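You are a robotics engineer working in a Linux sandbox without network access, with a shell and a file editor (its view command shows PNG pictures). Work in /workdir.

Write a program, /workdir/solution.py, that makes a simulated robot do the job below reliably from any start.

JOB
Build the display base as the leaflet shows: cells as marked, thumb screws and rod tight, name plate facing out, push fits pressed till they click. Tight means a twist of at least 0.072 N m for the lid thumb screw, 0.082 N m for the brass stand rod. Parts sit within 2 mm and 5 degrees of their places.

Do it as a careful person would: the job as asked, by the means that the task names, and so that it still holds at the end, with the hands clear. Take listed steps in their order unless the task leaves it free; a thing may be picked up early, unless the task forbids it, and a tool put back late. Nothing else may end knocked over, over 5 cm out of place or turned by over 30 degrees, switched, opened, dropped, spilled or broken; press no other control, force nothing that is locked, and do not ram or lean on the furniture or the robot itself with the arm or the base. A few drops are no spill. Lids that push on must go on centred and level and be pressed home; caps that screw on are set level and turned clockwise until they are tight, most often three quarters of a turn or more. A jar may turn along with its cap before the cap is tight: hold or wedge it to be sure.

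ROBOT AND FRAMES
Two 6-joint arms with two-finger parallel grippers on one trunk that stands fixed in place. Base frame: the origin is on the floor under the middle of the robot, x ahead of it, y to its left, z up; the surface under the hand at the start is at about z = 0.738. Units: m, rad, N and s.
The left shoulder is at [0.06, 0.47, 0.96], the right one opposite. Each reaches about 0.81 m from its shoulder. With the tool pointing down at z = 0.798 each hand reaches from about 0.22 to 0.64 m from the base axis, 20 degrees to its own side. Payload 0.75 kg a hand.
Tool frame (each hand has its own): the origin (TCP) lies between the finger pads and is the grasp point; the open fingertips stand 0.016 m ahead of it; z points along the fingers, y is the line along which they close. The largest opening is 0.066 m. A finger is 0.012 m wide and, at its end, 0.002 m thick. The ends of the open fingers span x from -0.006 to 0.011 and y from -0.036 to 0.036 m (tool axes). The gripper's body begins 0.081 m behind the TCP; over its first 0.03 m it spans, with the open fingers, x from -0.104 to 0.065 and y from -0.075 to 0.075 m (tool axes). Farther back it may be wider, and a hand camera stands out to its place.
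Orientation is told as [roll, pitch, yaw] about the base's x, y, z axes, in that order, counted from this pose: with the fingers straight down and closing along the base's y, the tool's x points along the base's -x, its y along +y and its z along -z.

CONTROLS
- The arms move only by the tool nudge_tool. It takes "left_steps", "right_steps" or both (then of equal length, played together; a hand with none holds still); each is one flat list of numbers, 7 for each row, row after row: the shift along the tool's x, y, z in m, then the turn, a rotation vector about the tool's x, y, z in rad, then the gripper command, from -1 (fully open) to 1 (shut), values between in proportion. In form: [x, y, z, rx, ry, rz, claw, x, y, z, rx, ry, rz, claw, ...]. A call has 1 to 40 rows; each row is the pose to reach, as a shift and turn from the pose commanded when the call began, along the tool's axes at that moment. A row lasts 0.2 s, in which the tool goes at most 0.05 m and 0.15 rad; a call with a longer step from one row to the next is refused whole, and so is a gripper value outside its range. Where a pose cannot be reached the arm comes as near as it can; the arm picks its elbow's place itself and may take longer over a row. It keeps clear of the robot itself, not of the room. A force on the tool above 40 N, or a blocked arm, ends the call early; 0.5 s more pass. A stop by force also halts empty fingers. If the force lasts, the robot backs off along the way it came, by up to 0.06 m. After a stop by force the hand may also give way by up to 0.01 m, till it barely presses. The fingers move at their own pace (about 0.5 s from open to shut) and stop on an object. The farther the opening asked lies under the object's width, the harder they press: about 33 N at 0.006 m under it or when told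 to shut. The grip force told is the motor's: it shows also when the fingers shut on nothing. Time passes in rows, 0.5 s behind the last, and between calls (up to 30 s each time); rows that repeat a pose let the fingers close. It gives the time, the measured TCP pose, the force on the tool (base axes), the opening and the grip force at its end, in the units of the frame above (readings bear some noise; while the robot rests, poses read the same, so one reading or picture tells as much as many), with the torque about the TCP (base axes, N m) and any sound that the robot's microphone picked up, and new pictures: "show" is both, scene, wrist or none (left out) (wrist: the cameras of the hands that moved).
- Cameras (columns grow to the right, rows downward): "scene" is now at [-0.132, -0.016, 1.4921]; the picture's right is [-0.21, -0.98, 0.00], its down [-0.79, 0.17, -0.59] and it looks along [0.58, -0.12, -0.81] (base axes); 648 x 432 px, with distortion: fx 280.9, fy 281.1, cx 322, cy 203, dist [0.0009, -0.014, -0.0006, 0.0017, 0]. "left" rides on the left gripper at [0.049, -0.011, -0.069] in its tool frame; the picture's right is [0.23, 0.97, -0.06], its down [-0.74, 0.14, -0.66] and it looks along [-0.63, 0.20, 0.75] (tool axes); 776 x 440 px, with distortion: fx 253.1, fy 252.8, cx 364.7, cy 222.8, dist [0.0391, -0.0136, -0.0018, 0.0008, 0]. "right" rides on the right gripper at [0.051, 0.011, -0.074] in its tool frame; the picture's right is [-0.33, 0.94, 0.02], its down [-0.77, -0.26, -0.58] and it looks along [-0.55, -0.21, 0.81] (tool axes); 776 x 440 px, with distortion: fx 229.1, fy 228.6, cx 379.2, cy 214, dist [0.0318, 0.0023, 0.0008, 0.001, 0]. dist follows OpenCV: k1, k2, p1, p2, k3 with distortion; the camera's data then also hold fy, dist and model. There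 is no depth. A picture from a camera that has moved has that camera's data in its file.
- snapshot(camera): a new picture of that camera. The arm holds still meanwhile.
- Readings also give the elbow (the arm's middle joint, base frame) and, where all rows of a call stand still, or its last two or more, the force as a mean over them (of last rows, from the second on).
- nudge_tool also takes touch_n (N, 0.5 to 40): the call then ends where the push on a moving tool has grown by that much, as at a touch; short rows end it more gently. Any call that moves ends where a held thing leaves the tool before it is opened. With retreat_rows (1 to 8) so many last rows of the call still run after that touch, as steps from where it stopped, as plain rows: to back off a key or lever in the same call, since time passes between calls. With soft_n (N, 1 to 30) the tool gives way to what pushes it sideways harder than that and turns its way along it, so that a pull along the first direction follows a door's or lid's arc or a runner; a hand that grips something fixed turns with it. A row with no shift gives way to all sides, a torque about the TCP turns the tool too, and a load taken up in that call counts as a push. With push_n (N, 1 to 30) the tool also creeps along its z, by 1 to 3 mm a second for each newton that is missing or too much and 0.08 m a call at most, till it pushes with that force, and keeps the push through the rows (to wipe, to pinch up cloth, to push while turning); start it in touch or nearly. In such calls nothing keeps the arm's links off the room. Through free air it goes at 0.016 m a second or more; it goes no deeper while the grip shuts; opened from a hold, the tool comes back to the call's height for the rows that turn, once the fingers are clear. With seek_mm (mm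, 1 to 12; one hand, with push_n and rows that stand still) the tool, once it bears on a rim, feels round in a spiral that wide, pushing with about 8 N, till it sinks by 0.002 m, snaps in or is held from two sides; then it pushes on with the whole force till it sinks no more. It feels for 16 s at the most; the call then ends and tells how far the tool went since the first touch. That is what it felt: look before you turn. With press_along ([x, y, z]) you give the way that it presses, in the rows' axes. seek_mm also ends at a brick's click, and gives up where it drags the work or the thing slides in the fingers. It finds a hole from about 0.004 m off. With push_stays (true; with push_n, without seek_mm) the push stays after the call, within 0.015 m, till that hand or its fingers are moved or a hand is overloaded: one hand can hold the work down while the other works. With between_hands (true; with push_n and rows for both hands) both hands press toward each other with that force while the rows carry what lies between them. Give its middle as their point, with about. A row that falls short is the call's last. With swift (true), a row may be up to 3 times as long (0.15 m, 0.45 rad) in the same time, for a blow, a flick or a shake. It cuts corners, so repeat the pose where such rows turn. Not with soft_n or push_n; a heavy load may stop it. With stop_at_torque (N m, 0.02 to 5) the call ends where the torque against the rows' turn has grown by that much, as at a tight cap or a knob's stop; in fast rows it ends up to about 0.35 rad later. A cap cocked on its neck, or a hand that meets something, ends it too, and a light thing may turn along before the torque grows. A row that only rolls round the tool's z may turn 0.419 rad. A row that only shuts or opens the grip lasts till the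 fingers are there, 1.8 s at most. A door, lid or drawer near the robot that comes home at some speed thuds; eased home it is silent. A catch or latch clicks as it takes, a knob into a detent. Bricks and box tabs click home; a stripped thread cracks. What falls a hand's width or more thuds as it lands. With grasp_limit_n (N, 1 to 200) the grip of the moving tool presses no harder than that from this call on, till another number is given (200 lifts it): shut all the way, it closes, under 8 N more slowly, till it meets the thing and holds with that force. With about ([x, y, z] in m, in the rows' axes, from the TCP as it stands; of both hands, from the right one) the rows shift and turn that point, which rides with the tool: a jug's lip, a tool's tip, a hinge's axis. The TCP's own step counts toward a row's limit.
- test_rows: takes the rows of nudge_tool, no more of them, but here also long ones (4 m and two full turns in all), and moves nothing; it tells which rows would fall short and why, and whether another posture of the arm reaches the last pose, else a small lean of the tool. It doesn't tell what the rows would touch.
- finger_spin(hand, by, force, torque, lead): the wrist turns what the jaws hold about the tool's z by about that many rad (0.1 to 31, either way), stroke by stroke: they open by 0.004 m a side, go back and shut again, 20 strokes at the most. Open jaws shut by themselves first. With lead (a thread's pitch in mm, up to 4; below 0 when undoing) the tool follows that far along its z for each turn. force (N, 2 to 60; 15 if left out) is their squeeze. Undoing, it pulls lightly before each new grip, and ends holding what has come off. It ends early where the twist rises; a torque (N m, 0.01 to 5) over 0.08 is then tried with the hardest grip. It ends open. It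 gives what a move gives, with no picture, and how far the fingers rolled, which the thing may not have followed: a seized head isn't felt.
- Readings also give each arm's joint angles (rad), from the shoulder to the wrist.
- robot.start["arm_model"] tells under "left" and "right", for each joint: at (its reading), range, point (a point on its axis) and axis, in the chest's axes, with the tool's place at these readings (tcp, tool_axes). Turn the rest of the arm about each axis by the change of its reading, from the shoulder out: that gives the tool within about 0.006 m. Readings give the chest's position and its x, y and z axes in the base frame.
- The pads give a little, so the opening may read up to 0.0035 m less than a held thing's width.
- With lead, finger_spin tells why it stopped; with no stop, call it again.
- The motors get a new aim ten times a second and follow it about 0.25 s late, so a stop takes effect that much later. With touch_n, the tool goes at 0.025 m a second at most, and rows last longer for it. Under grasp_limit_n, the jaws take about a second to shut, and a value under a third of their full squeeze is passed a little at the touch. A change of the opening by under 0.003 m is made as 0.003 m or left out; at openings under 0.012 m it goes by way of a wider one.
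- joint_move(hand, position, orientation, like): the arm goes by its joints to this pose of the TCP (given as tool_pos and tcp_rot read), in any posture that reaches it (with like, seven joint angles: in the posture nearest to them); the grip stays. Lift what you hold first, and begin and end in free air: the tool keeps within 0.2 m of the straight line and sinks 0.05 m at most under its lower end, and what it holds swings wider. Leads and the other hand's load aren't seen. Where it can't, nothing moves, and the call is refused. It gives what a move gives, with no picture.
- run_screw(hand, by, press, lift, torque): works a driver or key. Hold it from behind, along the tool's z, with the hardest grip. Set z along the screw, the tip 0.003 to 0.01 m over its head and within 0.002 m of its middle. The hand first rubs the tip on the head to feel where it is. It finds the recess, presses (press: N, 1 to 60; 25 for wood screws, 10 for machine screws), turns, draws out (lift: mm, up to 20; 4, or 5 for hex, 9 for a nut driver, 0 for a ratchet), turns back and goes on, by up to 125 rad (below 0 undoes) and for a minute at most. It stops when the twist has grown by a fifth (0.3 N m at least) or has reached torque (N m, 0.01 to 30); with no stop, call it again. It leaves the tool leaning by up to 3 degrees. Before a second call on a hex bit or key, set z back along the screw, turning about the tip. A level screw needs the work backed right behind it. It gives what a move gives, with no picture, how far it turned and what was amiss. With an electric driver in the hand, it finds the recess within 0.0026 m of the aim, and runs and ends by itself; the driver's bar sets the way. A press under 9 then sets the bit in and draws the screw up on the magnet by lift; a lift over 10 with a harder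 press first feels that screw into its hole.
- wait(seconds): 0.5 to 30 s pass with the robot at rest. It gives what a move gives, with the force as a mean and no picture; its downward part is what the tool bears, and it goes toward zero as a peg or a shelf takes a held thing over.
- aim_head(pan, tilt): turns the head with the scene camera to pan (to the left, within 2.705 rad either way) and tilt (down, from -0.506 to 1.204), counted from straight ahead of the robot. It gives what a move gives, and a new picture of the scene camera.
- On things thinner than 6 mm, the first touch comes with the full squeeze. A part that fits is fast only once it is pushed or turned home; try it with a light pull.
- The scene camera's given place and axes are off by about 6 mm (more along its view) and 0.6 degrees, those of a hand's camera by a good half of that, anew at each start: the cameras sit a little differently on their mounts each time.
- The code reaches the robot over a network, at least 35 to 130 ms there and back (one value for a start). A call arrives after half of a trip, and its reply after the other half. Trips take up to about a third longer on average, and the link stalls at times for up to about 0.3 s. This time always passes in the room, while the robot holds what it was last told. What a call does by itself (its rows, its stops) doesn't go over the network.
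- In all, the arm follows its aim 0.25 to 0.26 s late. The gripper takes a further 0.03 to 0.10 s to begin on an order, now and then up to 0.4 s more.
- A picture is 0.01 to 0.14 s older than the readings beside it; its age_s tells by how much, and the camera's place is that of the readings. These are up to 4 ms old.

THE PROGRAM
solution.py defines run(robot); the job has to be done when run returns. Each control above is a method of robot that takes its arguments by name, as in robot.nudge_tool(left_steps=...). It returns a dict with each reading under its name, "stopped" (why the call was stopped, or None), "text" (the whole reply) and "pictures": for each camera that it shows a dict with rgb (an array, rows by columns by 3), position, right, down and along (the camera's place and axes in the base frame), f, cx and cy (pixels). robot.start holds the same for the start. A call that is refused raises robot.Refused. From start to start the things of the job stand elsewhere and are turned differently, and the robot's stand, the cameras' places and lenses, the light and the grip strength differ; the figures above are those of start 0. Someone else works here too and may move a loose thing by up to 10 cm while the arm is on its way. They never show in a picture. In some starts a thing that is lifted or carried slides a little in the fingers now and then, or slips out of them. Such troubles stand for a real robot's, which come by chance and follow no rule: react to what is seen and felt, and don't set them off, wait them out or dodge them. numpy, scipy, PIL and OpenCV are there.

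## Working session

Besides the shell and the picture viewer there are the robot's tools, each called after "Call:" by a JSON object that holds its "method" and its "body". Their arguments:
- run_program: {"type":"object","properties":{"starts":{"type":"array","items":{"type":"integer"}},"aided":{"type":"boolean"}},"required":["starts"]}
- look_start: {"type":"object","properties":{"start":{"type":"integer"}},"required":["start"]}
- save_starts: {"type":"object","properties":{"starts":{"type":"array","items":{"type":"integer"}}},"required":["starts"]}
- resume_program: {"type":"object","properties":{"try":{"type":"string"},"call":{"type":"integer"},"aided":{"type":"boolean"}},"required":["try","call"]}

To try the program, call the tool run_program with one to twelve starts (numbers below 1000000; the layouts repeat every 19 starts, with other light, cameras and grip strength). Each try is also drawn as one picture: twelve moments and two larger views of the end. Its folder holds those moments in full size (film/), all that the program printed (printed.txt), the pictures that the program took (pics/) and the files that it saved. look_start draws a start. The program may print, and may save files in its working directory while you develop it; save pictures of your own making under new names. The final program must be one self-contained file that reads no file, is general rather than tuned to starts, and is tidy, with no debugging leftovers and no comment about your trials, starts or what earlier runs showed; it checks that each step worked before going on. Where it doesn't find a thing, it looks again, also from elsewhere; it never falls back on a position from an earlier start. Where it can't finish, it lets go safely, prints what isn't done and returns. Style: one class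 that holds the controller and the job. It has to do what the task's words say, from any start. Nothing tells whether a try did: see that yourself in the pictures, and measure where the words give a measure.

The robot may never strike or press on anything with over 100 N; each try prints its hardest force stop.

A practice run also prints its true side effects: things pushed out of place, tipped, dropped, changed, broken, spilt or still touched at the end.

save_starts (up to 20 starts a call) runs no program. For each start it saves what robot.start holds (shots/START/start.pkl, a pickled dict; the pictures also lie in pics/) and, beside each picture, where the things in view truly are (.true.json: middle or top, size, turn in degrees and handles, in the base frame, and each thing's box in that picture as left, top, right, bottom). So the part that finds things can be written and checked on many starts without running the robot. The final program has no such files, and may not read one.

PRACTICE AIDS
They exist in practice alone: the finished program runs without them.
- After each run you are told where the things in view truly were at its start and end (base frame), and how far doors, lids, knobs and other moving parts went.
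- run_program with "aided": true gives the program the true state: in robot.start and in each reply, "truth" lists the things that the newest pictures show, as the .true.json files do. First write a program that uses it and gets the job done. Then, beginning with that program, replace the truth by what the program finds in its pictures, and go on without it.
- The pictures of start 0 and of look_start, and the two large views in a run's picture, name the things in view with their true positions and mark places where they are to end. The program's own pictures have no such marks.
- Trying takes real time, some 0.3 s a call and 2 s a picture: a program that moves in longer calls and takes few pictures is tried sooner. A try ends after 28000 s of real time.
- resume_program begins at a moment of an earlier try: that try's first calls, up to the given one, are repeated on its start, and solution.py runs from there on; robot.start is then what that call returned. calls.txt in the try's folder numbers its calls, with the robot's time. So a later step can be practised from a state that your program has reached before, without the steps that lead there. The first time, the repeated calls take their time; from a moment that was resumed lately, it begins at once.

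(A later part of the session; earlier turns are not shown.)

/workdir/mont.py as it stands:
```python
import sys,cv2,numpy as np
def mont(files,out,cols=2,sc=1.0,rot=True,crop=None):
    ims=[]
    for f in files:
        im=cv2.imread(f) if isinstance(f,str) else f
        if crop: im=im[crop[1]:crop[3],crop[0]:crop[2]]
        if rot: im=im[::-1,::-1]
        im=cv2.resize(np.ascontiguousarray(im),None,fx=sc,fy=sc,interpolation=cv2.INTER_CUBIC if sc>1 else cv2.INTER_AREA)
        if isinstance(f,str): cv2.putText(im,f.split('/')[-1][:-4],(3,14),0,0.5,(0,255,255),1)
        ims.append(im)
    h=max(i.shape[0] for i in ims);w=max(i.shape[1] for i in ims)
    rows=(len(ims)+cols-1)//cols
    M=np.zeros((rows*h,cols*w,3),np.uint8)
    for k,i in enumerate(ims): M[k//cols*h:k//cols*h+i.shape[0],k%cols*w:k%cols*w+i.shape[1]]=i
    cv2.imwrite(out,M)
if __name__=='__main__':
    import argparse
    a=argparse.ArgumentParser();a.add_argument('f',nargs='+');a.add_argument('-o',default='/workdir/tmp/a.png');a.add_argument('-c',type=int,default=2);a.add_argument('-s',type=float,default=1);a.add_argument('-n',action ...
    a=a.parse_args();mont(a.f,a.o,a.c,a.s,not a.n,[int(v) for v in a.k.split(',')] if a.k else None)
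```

View /workdir/tmp/a.png

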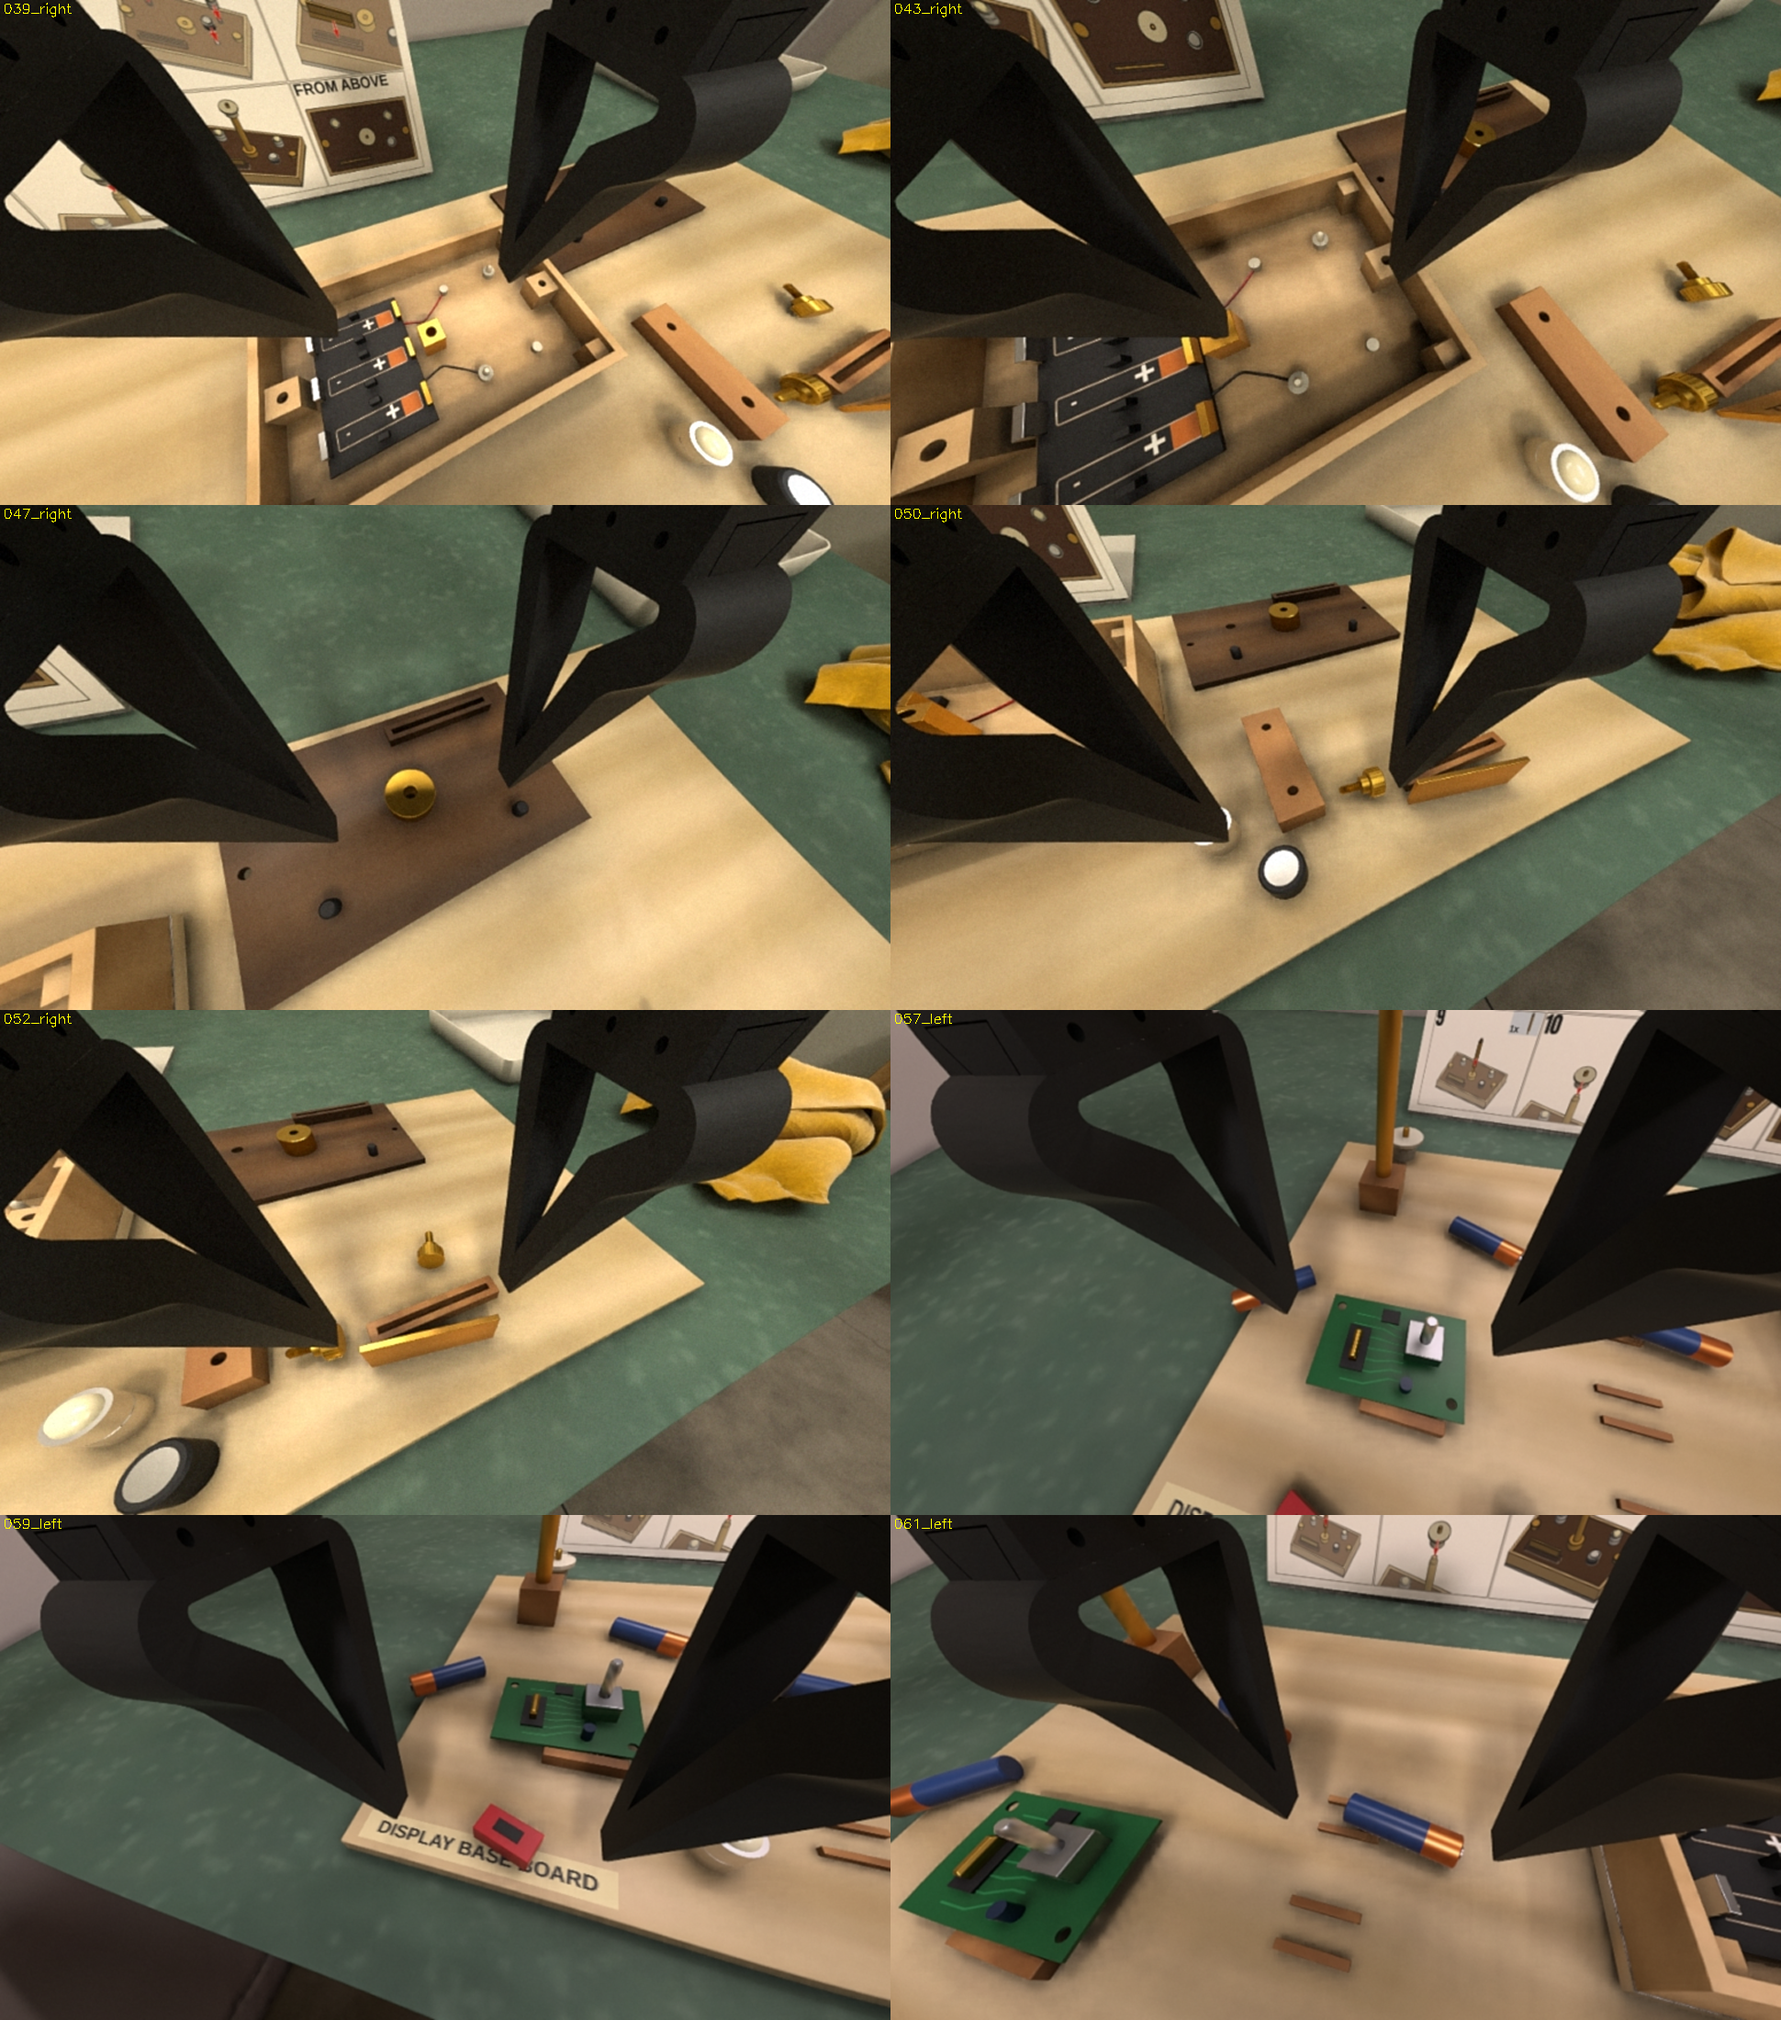

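```bash
cd /workdir; python3 - <<'E'
import pickle,numpy as np
np.set_printoptions(precision=5,suppress=True,linewidth=150)
from scipy.spatial.transform import Rotation as Rot
for i in (0,1,5):
  s=pickle.load(open(f'shots/{i}/start.pkl','rb'))
  print(s['chest position'],s['chest axes'])
  for h in ('left','right'):
    m=s['arm_model'][h]
    P=np.array(m['point']);A=np.array(m['axis']);at=np.array(m['at'])
    tcp=np.array(m['tcp']);R=np.array(m['tool_axes']).T
    for j in range(7):
        if not A[j].any(): continue
        Q=Rot.from_rotvec(-at[j]*A[j]/np.linalg.norm(A[j])).as_matrix()
        for k in range(j+1,7):
            P[k]=P[j]+Q@(P[k]-P[j]);A[k]=Q@A[k]
        tcp=P[j]+Q@(tcp-P[j]);R=Q@R
    if i==0: print(h);print(np.c_[P,A])
    print(tcp,R.ravel())
    c=s['pictures'][h]
    Rt=Rot.from_euler('xyz',s[h+'_tcp_rot']).as_matrix()@np.diag([-1,1,-1])
    print('  cam',Rt.T@(c['position']-s[h+'_tool_pos']),Rt.T@c['along'],Rt.T@c['right'],c['f'],c['cx'],c['cy'],c['rgb'].shape)
print()
for i in range(20):
  s=pickle.load(open(f'shots/{i}/start.pkl','rb'))
  o=''
  for h in ('left','right'):
    c=s['pictures'][h]
    Rt=Rot.from_euler('xyz',s[h+'_tcp_rot']).as_matrix()@np.diag([-1,1,-1])
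    o+=f"{np.round(1000*Rt.T@(c['position']-s[h+'_tool_pos']))} {np.round(Rt.T@c['along'],2)} {c['f']} {c['rgb'].shape[:2]} {c['model']} | "
  print(i,o,s['pictures']['scene']['position'],s['pictures']['scene']['f'])
import cv2
from mont import mont
mont([f'shots/{i}/pics/000_{"left" if i%2 else "right"}.png' for i in range(20)],'tmp/a.png',4,0.55)
E
```

```text
[0.0002, 0.0001, 0.9601] [[1.0, 0.0003, 0.0], [-0.0003, 1.0, 0.0], [0.0, 0.0, 1.0]]
left
[[ 0.06     0.47    -0.048    0.       0.      -1.     ]
 [ 0.06     0.47     0.       0.00003  1.       0.     ]
 [ 0.06     0.47     0.       0.       0.       0.     ]
 [ 0.11952  0.46997  0.29998  0.00003  1.      -0.     ]
 [ 0.11956  0.47001  0.50007 -0.00007  0.00006 -0.99996]
 [ 0.11952  0.46998  0.60003 -0.00008  0.99999  0.0001 ]
 [ 0.11952  0.46993  0.70484 -0.00008  0.00012 -0.99996]]
[0.11945 0.46995 0.79976] [ 0.99995  0.00083 -0.00072 -0.00079  1.00001 -0.00012  0.00068  0.00009  0.99995]
  cam [ 0.04919 -0.01018 -0.06931] [-0.63322  0.19552  0.74884] [ 0.23315  0.97079 -0.05632] 253.1 364.7 222.8 (440, 776, 3)
right
[[ 0.06    -0.47    -0.0481   0.       0.       1.     ]
 [ 0.06    -0.47     0.      -0.00005  1.00003  0.     ]
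 [ 0.06    -0.47     0.       0.       0.       0.     ]
 [ 0.11955 -0.47003  0.30005 -0.00005  1.00003  0.     ]
 [ 0.11956 -0.46998  0.50006  0.00005  0.00001  0.99997]
 [ 0.11961 -0.47003  0.60007 -0.00005  1.00003  0.00005]
 [ 0.1197  -0.46998  0.70479 -0.      -0.00001  0.99995]]
[ 0.11961 -0.46993  0.7998 ] [ 0.99998 -0.00088 -0.0008   0.00083  0.99998 -0.00001  0.00075  0.00006  1.00004]
  cam [ 0.05195  0.01077 -0.07352] [-0.54569 -0.20989  0.81129] [-0.33313  0.94271  0.01989] 229.1 379.2 214.0 (440, 776, 3)
[-0.0001, 0.0001, 0.96] [[1.0, -0.0004, 0.0], [0.0004, 1.0, 0.0], [0.0, 0.0, 1.0]]
[0.11951 0.47    0.79984] [ 1.00004  0.00074 -0.00082 -0.00073  1.00002  0.00002  0.00078 -0.00005  1.00004]
  cam [ 0.05562 -0.01944 -0.07399] [-0.54268  0.15033  0.82641] [0.32474 0.9448  0.0413 ] 231.4 403.6 223.2 (440, 776, 3)
[ 0.11955 -0.46999  0.79974] [ 0.99998 -0.00081 -0.00081  0.00078  0.99997 -0.00002  0.00076  0.00007  1.00003]
  cam [ 0.05239  0.01589 -0.06996] [-0.51482 -0.19414  0.83497] [-0.32314  0.94602  0.02072] 277.2 394.8 225.2 (440, 776, 3)
[-0.0002, -0.0001, 0.9599] [[1.0, 0.0, 0.0], [0.0, 1.0, 0.0], [0.0, 0.0, 1.0]]
[0.11962 0.46996 0.79968] [ 1.00004  0.00092 -0.00068 -0.00092  0.99997  0.00003  0.0007  -0.00005  1.     ]
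  cam [ 0.05593 -0.00824 -0.0724 ] [-0.52896  0.10454  0.84219] [0.24555 0.96877 0.03384] 218.3 398.5 216.5 (440, 776, 3)
[ 0.11956 -0.46997  0.79976] [ 1.00004 -0.00086 -0.00077  0.00085  1.00001  0.00003  0.00084  0.       1.00003]
  cam [ 0.04797  0.00977 -0.06921] [-0.5087  -0.19749  0.8381 ] [-0.36775  0.92991 -0.00413] 274.8 383.2 219.3 (440, 776, 3)

0 [ 49. -10. -69.] [-0.63  0.2   0.75] 253.1 (440, 776) radial | [ 52.  11. -74.] [-0.55 -0.21  0.81] 229.1 (440, 776) radial |  [-0.132  -0.016   1.4921] 280.9
1 [ 56. -19. -74.] [-0.54  0.15  0.83] 231.4 (440, 776) radial | [ 52.  16. -70.] [-0.51 -0.19  0.83] 277.2 (440, 776) radial |  [-0.1322 -0.0177  1.4926] 333.6
2 [ 51. -18. -68.] [-0.63  0.17  0.76] 223.3 (440, 776) radial | [ 49.  14. -73.] [-0.54 -0.16  0.83] 216.5 (440, 776) radial |  [-0.1403 -0.006   1.4819] 319.3
3 [ 50. -17. -73.] [-0.52  0.17  0.84] 260.0 (440, 776) radial | [ 47.  17. -68.] [-0.53 -0.1   0.84] 242.2 (440, 776) radial |  [-0.1261 -0.0076  1.4982] 297.7
4 [ 49. -12. -70.] [-0.62  0.1   0.77] 239.2 (440, 776) radial | [ 50.  10. -69.] [-0.61 -0.21  0.76] 225.3 (440, 776) radial |  [-0.1314 -0.0257  1.4963] 359.0
5 [ 56.  -8. -72.] [-0.53  0.1   0.84] 218.3 (440, 776) radial | [ 48.  10. -69.] [-0.51 -0.2   0.84] 274.8 (440, 776) radial |  [-0.1263  0.0046  1.4978] 287.5
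6 [ 53. -13. -71.] [-0.54  0.2   0.82] 228.7 (440, 776) radial | [ 45.  17. -67.] [-0.57 -0.22  0.79] 297.5 (440, 776) radial |  [-0.1485 -0.024   1.4788] 286.0
7 [ 54. -13. -72.] [-0.63  0.14  0.76] 245.7 (440, 776) radial | [ 54.  19. -71.] [-0.62 -0.18  0.77] 234.4 (440, 776) radial |  [-0.1245 -0.0139  1.5019] 291.5
8 [ 48. -14. -70.] [-0.56  0.16  0.81] 259.2 (440, 776) radial | [ 56.  19. -73.] [-0.63 -0.11  0.77] 291.1 (440, 776) radial |  [-0.136  -0.0282  1.4919] 319.9
9 [ 54.  -9. -71.] [-0.61  0.13  0.78] 243.0 (440, 776) radial | [ 46.   9. -68.] [-0.56 -0.15  0.81] 228.2 (440, 776) radial |  [-0.1343 -0.0091  1.4883] 271.2
10 [ 50. -12. -72.] [-0.6   0.1   0.79] 232.5 (440, 776) radial | [ 52.  16. -68.] [-0.61 -0.19  0.77] 282.4 (440, 776) radial |  [-0.128  -0.0061  1.4954] 257.7
11 [ 54. -19. -71.] [-0.59  0.08  0.8 ] 296.5 (440, 776) radial | [ 46.  17. -68.] [-0.56 -0.18  0.81] 237.7 (440, 776) radial |  [-0.1258 -0.0058  1.4985] 345.3
12 [ 50. -13. -69.] [-0.59  0.17  0.79] 209.0 (440, 776) radial | [ 55.  14. -71.] [-0.61 -0.2   0.77] 276.0 (440, 776) radial |  [-0.1354 -0.0133  1.4878] 321.5
13 [ 46. -18. -73.] [-0.53  0.18  0.83] 208.1 (440, 776) radial | [ 47.  18. -72.] [-0.56 -0.18  0.81] 321.9 (440, 776) radial |  [-0.1358  0.003   1.4862] 356.2
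14 [ 54.  -9. -69.] [-0.65  0.12  0.75] 240.5 (440, 776) radial | [ 52.  19. -73.] [-0.52 -0.15  0.84] 272.8 (440, 776) radial |  [-0.1313 -0.0242  1.496 ] 350.0
15 [ 56. -17. -71.] [-0.56  0.1   0.82] 218.5 (440, 776) radial | [ 54.  10. -68.] [-0.5  -0.17  0.85] 221.9 (440, 776) radial |  [-0.1195 -0.0194  1.5129] 276.0
16 [ 45. -17. -70.] [-0.6   0.19  0.78] 246.1 (440, 776) radial | [ 53.  14. -72.] [-0.57 -0.1   0.82] 280.3 (440, 776) radial |  [-0.1342 -0.0019  1.4879] 245.7
17 [ 52. -11. -69.] [-0.62  0.17  0.76] 302.9 (440, 776) radial | [ 49.  16. -67.] [-0.62 -0.18  0.76] 301.6 (440, 776) radial |  [-0.126  -0.0266  1.5046] 276.3
18 [ 52. -12. -72.] [-0.56  0.13  0.82] 257.6 (440, 776) radial | [ 54.  14. -68.] [-0.57 -0.12  0.81] 227.8 (440, 776) radial |  [-0.1253  0.0044  1.4992] 305.9
19 [ 52. -14. -70.] [-0.55  0.2   0.81] 244.0 (440, 776) radial | [ 54.  15. -70.] [-0.62 -0.17  0.76] 219.5 (440, 776) radial |  [-0.1369 -0.0048  1.4852] 308.1
```

View /workdir/tmp/a.png

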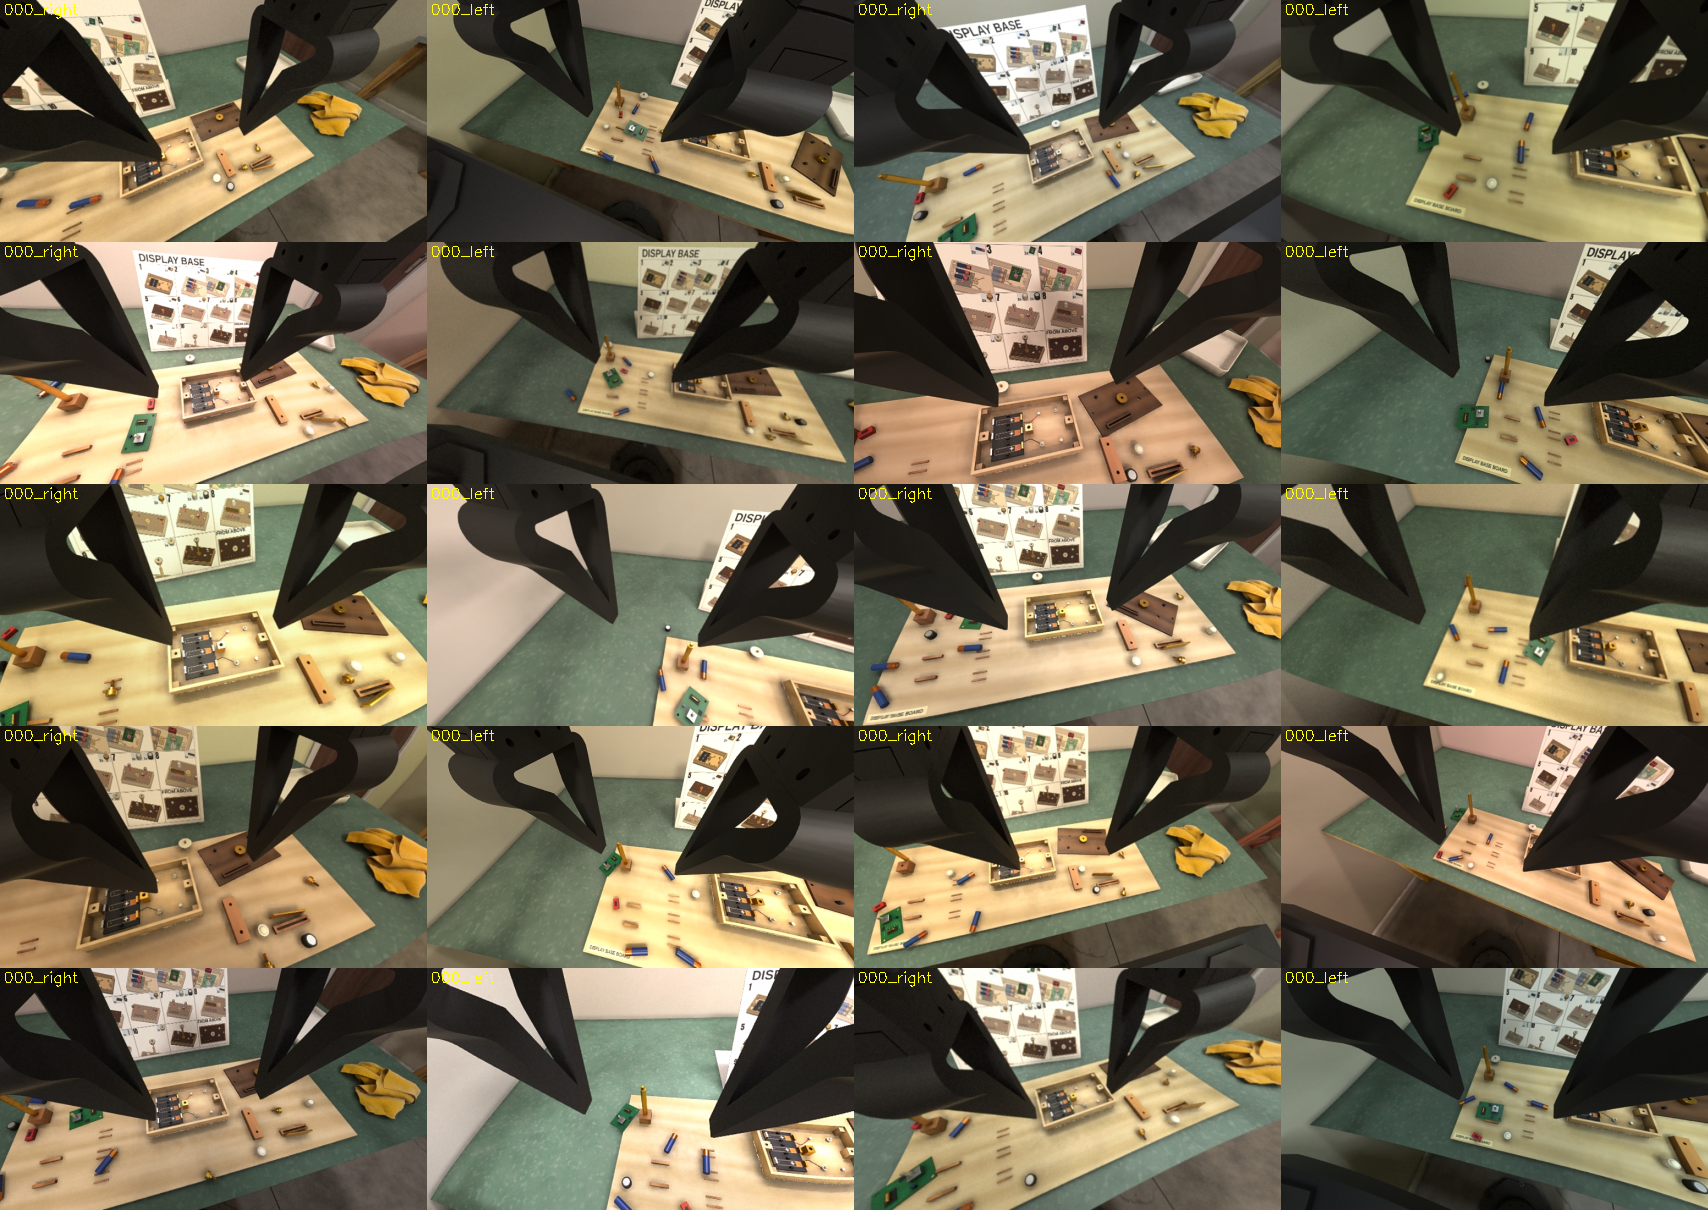

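```bash
cd /workdir; mkdir -p dev; cat > dev/kin.py <<'E'
import numpy as np, cv2
from scipy.spatial.transform import Rotation as Rot
np.set_printoptions(precision=4,suppress=True,linewidth=170)
R0=np.diag([-1.,1,-1])
def rx(a): c,s=np.cos(a),np.sin(a); return np.array([[1,0,0],[0,c,-s],[0,s,c]])
def ry(a): c,s=np.cos(a),np.sin(a); return np.array([[c,0,s],[0,1,0],[-s,0,c]])
def rz(a): c,s=np.cos(a),np.sin(a); return np.array([[c,-s,0],[s,c,0],[0,0,1]])
def pose(R=None,p=(0,0,0)):
    T=np.eye(4); T[:3,3]=p
    if R is not None: T[:3,:3]=R
    return T
def inv(T): return pose(T[:3,:3].T,-T[:3,:3].T@T[:3,3])
def rexp(v): return cv2.Rodrigues(np.asarray(v,float))[0]
def rlog(R): return Rot.from_matrix(R).as_rotvec()
def Rof(rpy): return rz(rpy[2])@ry(rpy[1])@rx(rpy[0])@R0
def rpy(R): return Rot.from_matrix(R@R0).as_euler('xyz')
SH={'left':np.array([.06,.47,.96]),'right':np.array([.06,-.47,.96])}
UA=np.hypot(.05955,.3);UB=np.arctan2(.05955,.3);FA=.3;HL=.1998
def fk(h,q):
    R=rz(q[0])@ry(q[1]);p=SH[h]+R@[.05955,0,.3]
    R=R@ry(q[2]);p=p+R@[0,0,FA]
    R=R@rz(q[3])@ry(q[4])@rz(q[5])
    return pose(R,p+R@[0,0,HL])
def ik(h,T):
    w=T[:3,3]-HL*T[:3,2]-SH[h];d=np.linalg.norm(w)
    c=(d*d-UA*UA-FA*FA)/(2*UA*FA)
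    if abs(c)>1: return None
    e=np.arccos(c);q0=np.arctan2(w[1],w[0])
    q1=np.arctan2(np.hypot(w[0],w[1]),w[2])-np.arctan2(FA*np.sin(e),UA+FA*c)-UB
    q2=e+UB
    W=(rz(q0)@ry(q1+q2)).T@T[:3,:3]
    return np.array([q0,q1,q2,np.arctan2(W[1,2],W[0,2]),np.arccos(W[2,2]),np.arctan2(W[2,1],-W[2,0])])
def tool(r,h): return pose(Rof(r[h+'_tcp_rot']),r[h+'_tool_pos'])
def camT(c):
    R=np.c_[c['right'],c['down'],c['along']];u,_,v=np.linalg.svd(R)
    return pose(u@v,c['position'])
E
cat > dev/explore.py <<'E'
from kin import *
import pickle,time
class X:
    def __init__(s,robot):
        s.robot=robot;s.r=robot.start;s.log=[];s.pics=[]
        s.cmd={h:tool(s.r,h) for h in SH};s.g={h:-1. for h in SH}
        s.mount={h:inv(tool(s.r,h))@camT(s.r['pictures'][h]) for h in SH if h in s.r['pictures']}
    def jm(s,h,T):
        s.r=s.robot.joint_move(hand=h,position=T[:3,3].tolist(),orientation=rpy(T[:3,:3]).tolist());s.cmd[h]=T.copy()
        s.log.append((h,[T],{k:v for k,v in s.r.items() if k!='pictures'}))
    def rows(s,h,Ts,g=None,**kw):
        if g is not None: s.g[h]=g
        st=[]
        for T in Ts:
            D=inv(s.cmd[h])@T;st+=[*map(float,D[:3,3]),*map(float,rlog(D[:3,:3])),float(s.g[h])]
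        s.r=s.robot.nudge_tool(**{h+'_steps':st},**kw);s.cmd[h]=Ts[-1].copy()
        s.log.append((h,Ts,{k:v for k,v in s.r.items() if k!='pictures'}))
        return s.r
    def go(s,h,T,g=None,**kw):
        a=ik(h,s.cmd[h]);b=ik(h,T)
        for n in range(1,80):
            Ts=[fk(h,a+(b-a)*k/n) for k in range(n+1)]
            if all(np.linalg.norm(A[:3,3]-B[:3,3])<.045 and np.linalg.norm(rlog(A[:3,:3].T@B[:3,:3]))<.14 for A,B in zip(Ts,Ts[1:])): break
        Ts=Ts[1:]+[Ts[-1]]*2
        for i in range(0,len(Ts),40): s.rows(h,Ts[i:i+40],g,**kw)
        return s.r
    def snap(s,c,tag=''):
        r=s.robot.snapshot(camera=c)
        s.pics.append(dict(cam=c,pic=r['pictures'][c],r={k:v for k,v in s.r.items() if k!='pictures'},truth=r.get('truth'),tag=tag,cmd=dict(s.cmd)))
    def view(s,h,p,yaw,tilt,az,d,zmin,px=(0,-.25)):
        R=rexp(tilt*np.array([np.sin(az),-np.cos(az),0]))@rz(yaw)@R0
        v=np.array([px[0],px[1],1]);v=v/np.linalg.norm(v)*d
        q=s.mount[h][:3,:3]@v+s.mount[h][:3,3]
        T=pose(R,np.array(p)-R@q)
        j=ik(h,T)
        low=min((T@[x,y,z,1])[2] for x,y,z in [(0,.036,.016),(0,-.036,.016)]+[(x,y,-.07) for x in(-.104,.07) for y in(-.075,.075)])
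        if j is None or j[2]<.55 or abs(j[5])>2.9 or j[4]>2.1 or abs(j[3])>2 or low<zmin: return None
        return T
    def save(s): pickle.dump(dict(log=s.log,pics=s.pics,start=s.robot.start),open('log.pkl','wb'))
E
cat > solution.py <<'E'
import sys; sys.path.insert(0,'/workdir/dev')
from explore import *
def run(robot):
    x=X(robot);rng=np.random.default_rng(0);t0=time.time()
    P=lambda p,r=(0,0,0):pose(Rof(r),p)
    x.jm('left',P([.3,.5,1.]));x.jm('right',P([.3,-.6,1.]));x.snap('scene','scene')
    def tour(h,p,n,d,zmin,tag,sp=(0,0),zs=.93,yr=(-1.9,2.6)):
        Ts=[]
        for k in range(20000):
            T=x.view(h,np.array(p)+[*(rng.uniform(-1,1,2)*sp),0],rng.uniform(*yr),rng.uniform(0,.6),rng.uniform(-3.2,3.2),rng.uniform(*d),zmin)
            if T is not None: Ts.append(T)
            if len(Ts)==n: break
        Ts.sort(key=lambda T:ik(h,T)[5])
        for T in Ts:
            x.go(h,T);x.snap(h,tag)
            if x.r['stopped']: print(tag,x.r['stopped'])
    x.go('right',P([.42,-.2,.95]))
    tour('right',[.488,-.09,.76],22,(.11,.2),.81,'box',(.04,.07))
    tour('right',[.45,-.15,.76],8,(.2,.35),.83,'box',(.05,.1))
    x.go('right',P([.45,-.25,.92]))
    tour('right',[.566,-.283,.755],10,(.11,.18),.80,'lid',(.02,.04))
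    x.go('right',P([.4,-.25,.92]))
    tour('right',[.385,-.27,.755],14,(.11,.15),.795,'small',(.02,.07))
    # fingers
    x.go('right',P([.4,-.25,.92]))
    x.go('right',P([.36,-.06,.80],(0,0,1.57)))
    for g in (-1,-.5,0,.3,.6,.8,1,-1):
        x.rows('right',[x.cmd['right']]*4,g);x.snap('right','finger');print(g,x.r['right_width'],x.r['right_grip_force'])
    print('t',time.time()-t0,len(x.pics),len(x.log))
    # small steps
    x.go('right',P([.42,-.12,.90]))
    T0=P([.475,-.11,.84]);x.go('right',T0)
    for ax in range(3):
        for d in (0,2,4,6,8,10,12,10,8,6,4,2,0,-2,-4,-6,-8,-10,-12,-8,-4,0):
            T=T0.copy();T[ax,3]+=d/1000;x.rows('right',[T,T])
            if d in(12,-12,0): x.snap('right','step')
    print('t',time.time()-t0,len(x.pics),len(x.log))
    x.save()
E
```

```text
(no output)
```

Call:
{"method": "run_program", "body": {"starts": [0,13], "aided": true}}

```text
start 0: the program ran to its end; ended at 226 s after 215 calls; force stops 0; side effects: none; picture: runs/004_start0/film.png
truly, at the start (base frame, m): base lid middle [0.566, -0.283, 0.755], turned 95.0 degrees; name plate middle [0.368, -0.329, 0.758], turned 82.0 degrees; battery cell middle [0.412, 0.286, 0.753], turned 133.0 degrees; battery cell middle [0.491, 0.169, 0.753], turned -112.0 degrees; battery cell middle [0.453, 0.076, 0.754], turned -96.0 degrees; dimmer board middle [0.397, 0.209, 0.77], turned 6.0 degrees; flasher module middle [0.321, 0.22, 0.752], turned -106.0 degrees; lid thumb screw middle [0.426, -0.347, 0.754], turned 75.0 degrees; lid thumb screw middle [0.388, -0.277, 0.754], turned 176.0 degrees; dimmer cap middle [0.36, -0.229, 0.754], turned 39.0 degrees; uplight lamp middle [0.389, -0.205, 0.757], turned 86.0 degrees; uplight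 lamp middle [0.344, 0.143, 0.757], turned -126.0 degrees; brass stand rod middle [0.516, 0.249, 0.814], turned 124.0 degrees; hull mount middle [0.584, 0.249, 0.76], turned -144.0 degrees; display base box middle [0.488, -0.09, 0.763], turned -86.0 degrees; display base board middle [0.469, -0.091, 0.755], turned -86.0 degrees
truly, at the end (base frame, m): base lid middle [0.566, -0.283, 0.755], turned 95.0 degrees; name plate middle [0.368, -0.329, 0.758], turned 82.0 degrees; battery cell middle [0.412, 0.286, 0.753], turned 133.0 degrees; battery cell middle [0.491, 0.169, 0.753], turned -112.0 degrees; battery cell middle [0.453, 0.076, 0.754], turned -96.0 degrees; dimmer board middle [0.397, 0.209, 0.77], turned 6.0 degrees; flasher module middle [0.321, 0.22, 0.752], turned -106.0 degrees; lid thumb screw middle [0.426, -0.347, 0.754], turned 75.0 degrees; lid thumb screw middle [0.388, -0.277, 0.754], turned 176.0 degrees; dimmer cap middle [0.36, -0.229, 0.754], turned 39.0 degrees; uplight lamp middle [0.389, -0.205, 0.757], turned 86.0 degrees; uplight lamp middle [0.344, 0.143, 0.757], turned -126.0 degrees; brass stand rod middle [0.516, 0.249, 0.814], turned 124.0 degrees; hull mount middle [0.584, 0.249, 0.76], turned -144.0 degrees; display base box middle [0.488, -0.09, 0.763], turned -86.0 degrees; display base board middle [0.469, -0.091, 0.755], turned -86.0 degrees
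-1 0.0659 0.1
-0.5 0.05 0.1
0 0.0329 0.1
0.3 0.023 0.0
0.6 0.013 0.0
0.8 0.0059 0.0
1 0.0 25.5
-1 0.0659 0.0
t 139.86661434173584 63 69
t 194.4185106754303 78 137

start 13: the program ran to its end; ended at 234 s after 215 calls; force stops 0; side effects: none; picture: runs/004_start13/film.png
truly, at the start (base frame, m): base lid middle [0.52, -0.252, 0.765], turned 83.0 degrees; name plate middle [0.349, -0.269, 0.768], turned 93.0 degrees; battery cell middle [0.311, 0.127, 0.763], turned -106.0 degrees; battery cell middle [0.486, 0.183, 0.763], turned 44.0 degrees; battery cell middle [0.297, 0.233, 0.763], turned 105.0 degrees; dimmer board middle [0.482, 0.366, 0.772], turned -117.0 degrees; flasher module middle [0.374, 0.306, 0.762], turned -157.0 degrees; lid thumb screw middle [0.366, -0.369, 0.764], turned 5.0 degrees; lid thumb screw middle [0.382, -0.224, 0.764], turned -20.0 degrees; dimmer cap middle [0.327, -0.143, 0.764], turned 140.0 degrees; uplight lamp middle [0.326, -0.317, 0.767], turned -111.0 degrees; uplight lamp middle [0.44, 0.11, 0.767], turned -120.0 degrees; brass stand rod middle [0.482, 0.309, 0.823], turned -87.0 degrees; hull mount middle [0.597, 0.03, 0.761], turned -54.0 degrees; display base box middle [0.452, -0.026, 0.773], turned -87.0 degrees; display base board middle [0.433, -0.027, 0.765], turned -87.0 degrees
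truly, at the end (base frame, m): base lid middle [0.521, -0.251, 0.765], turned 83.0 degrees; name plate middle [0.349, -0.268, 0.768], turned 93.0 degrees; battery cell middle [0.311, 0.128, 0.763], turned -106.0 degrees; battery cell middle [0.487, 0.184, 0.764], turned 44.0 degrees; battery cell middle [0.297, 0.234, 0.764], turned 105.0 degrees; dimmer board middle [0.482, 0.367, 0.772], turned -117.0 degrees; flasher module middle [0.374, 0.307, 0.762], turned -157.0 degrees; lid thumb screw middle [0.366, -0.368, 0.764], turned 5.0 degrees; lid thumb screw middle [0.383, -0.222, 0.764], turned -20.0 degrees; dimmer cap middle [0.327, -0.142, 0.764], turned 140.0 degrees; uplight lamp middle [0.326, -0.316, 0.767], turned -111.0 degrees; uplight lamp middle [0.44, 0.111, 0.767], turned -120.0 degrees; brass stand rod middle [0.482, 0.31, 0.823], turned -87.0 degrees; hull mount middle [0.597, 0.03, 0.761], turned -54.0 degrees; display base box middle [0.453, -0.026, 0.773], turned -87.0 degrees; display base board middle [0.433, -0.026, 0.765], turned -87.0 degrees
-1 0.0658 0.1
-0.5 0.05 0.7
0 0.033 0.0
0.3 0.023 0.1
0.6 0.013 0.1
0.8 0.006 0.0
1 0.0 26.0
-1 0.0656 0.1
t 162.6972918510437 63 69
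t 228.61041951179504 78 137
```

```bash
cd /workdir; ls -l --time-style=full-iso runs/004_start*/{solution.py,log.pkl}; cd runs/004_start13/pics; python3 /workdir/mont.py $(ls *_right.png | sed -n '2,23p' | awk 'NR%2==0' | head -10) -s 1.2
```

```text
-rw-r--r-- 1 agent agent 83526487 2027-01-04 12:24:59.578411383 +0000 runs/004_start0/log.pkl
-rw-r--r-- 1 agent agent     1814 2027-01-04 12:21:44.233892234 +0000 runs/004_start0/solution.py
-rw-r--r-- 1 agent agent 83529564 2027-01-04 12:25:36.070413127 +0000 runs/004_start13/log.pkl
-rw-r--r-- 1 agent agent     1814 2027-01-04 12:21:46.741915701 +0000 runs/004_start13/solution.py
```

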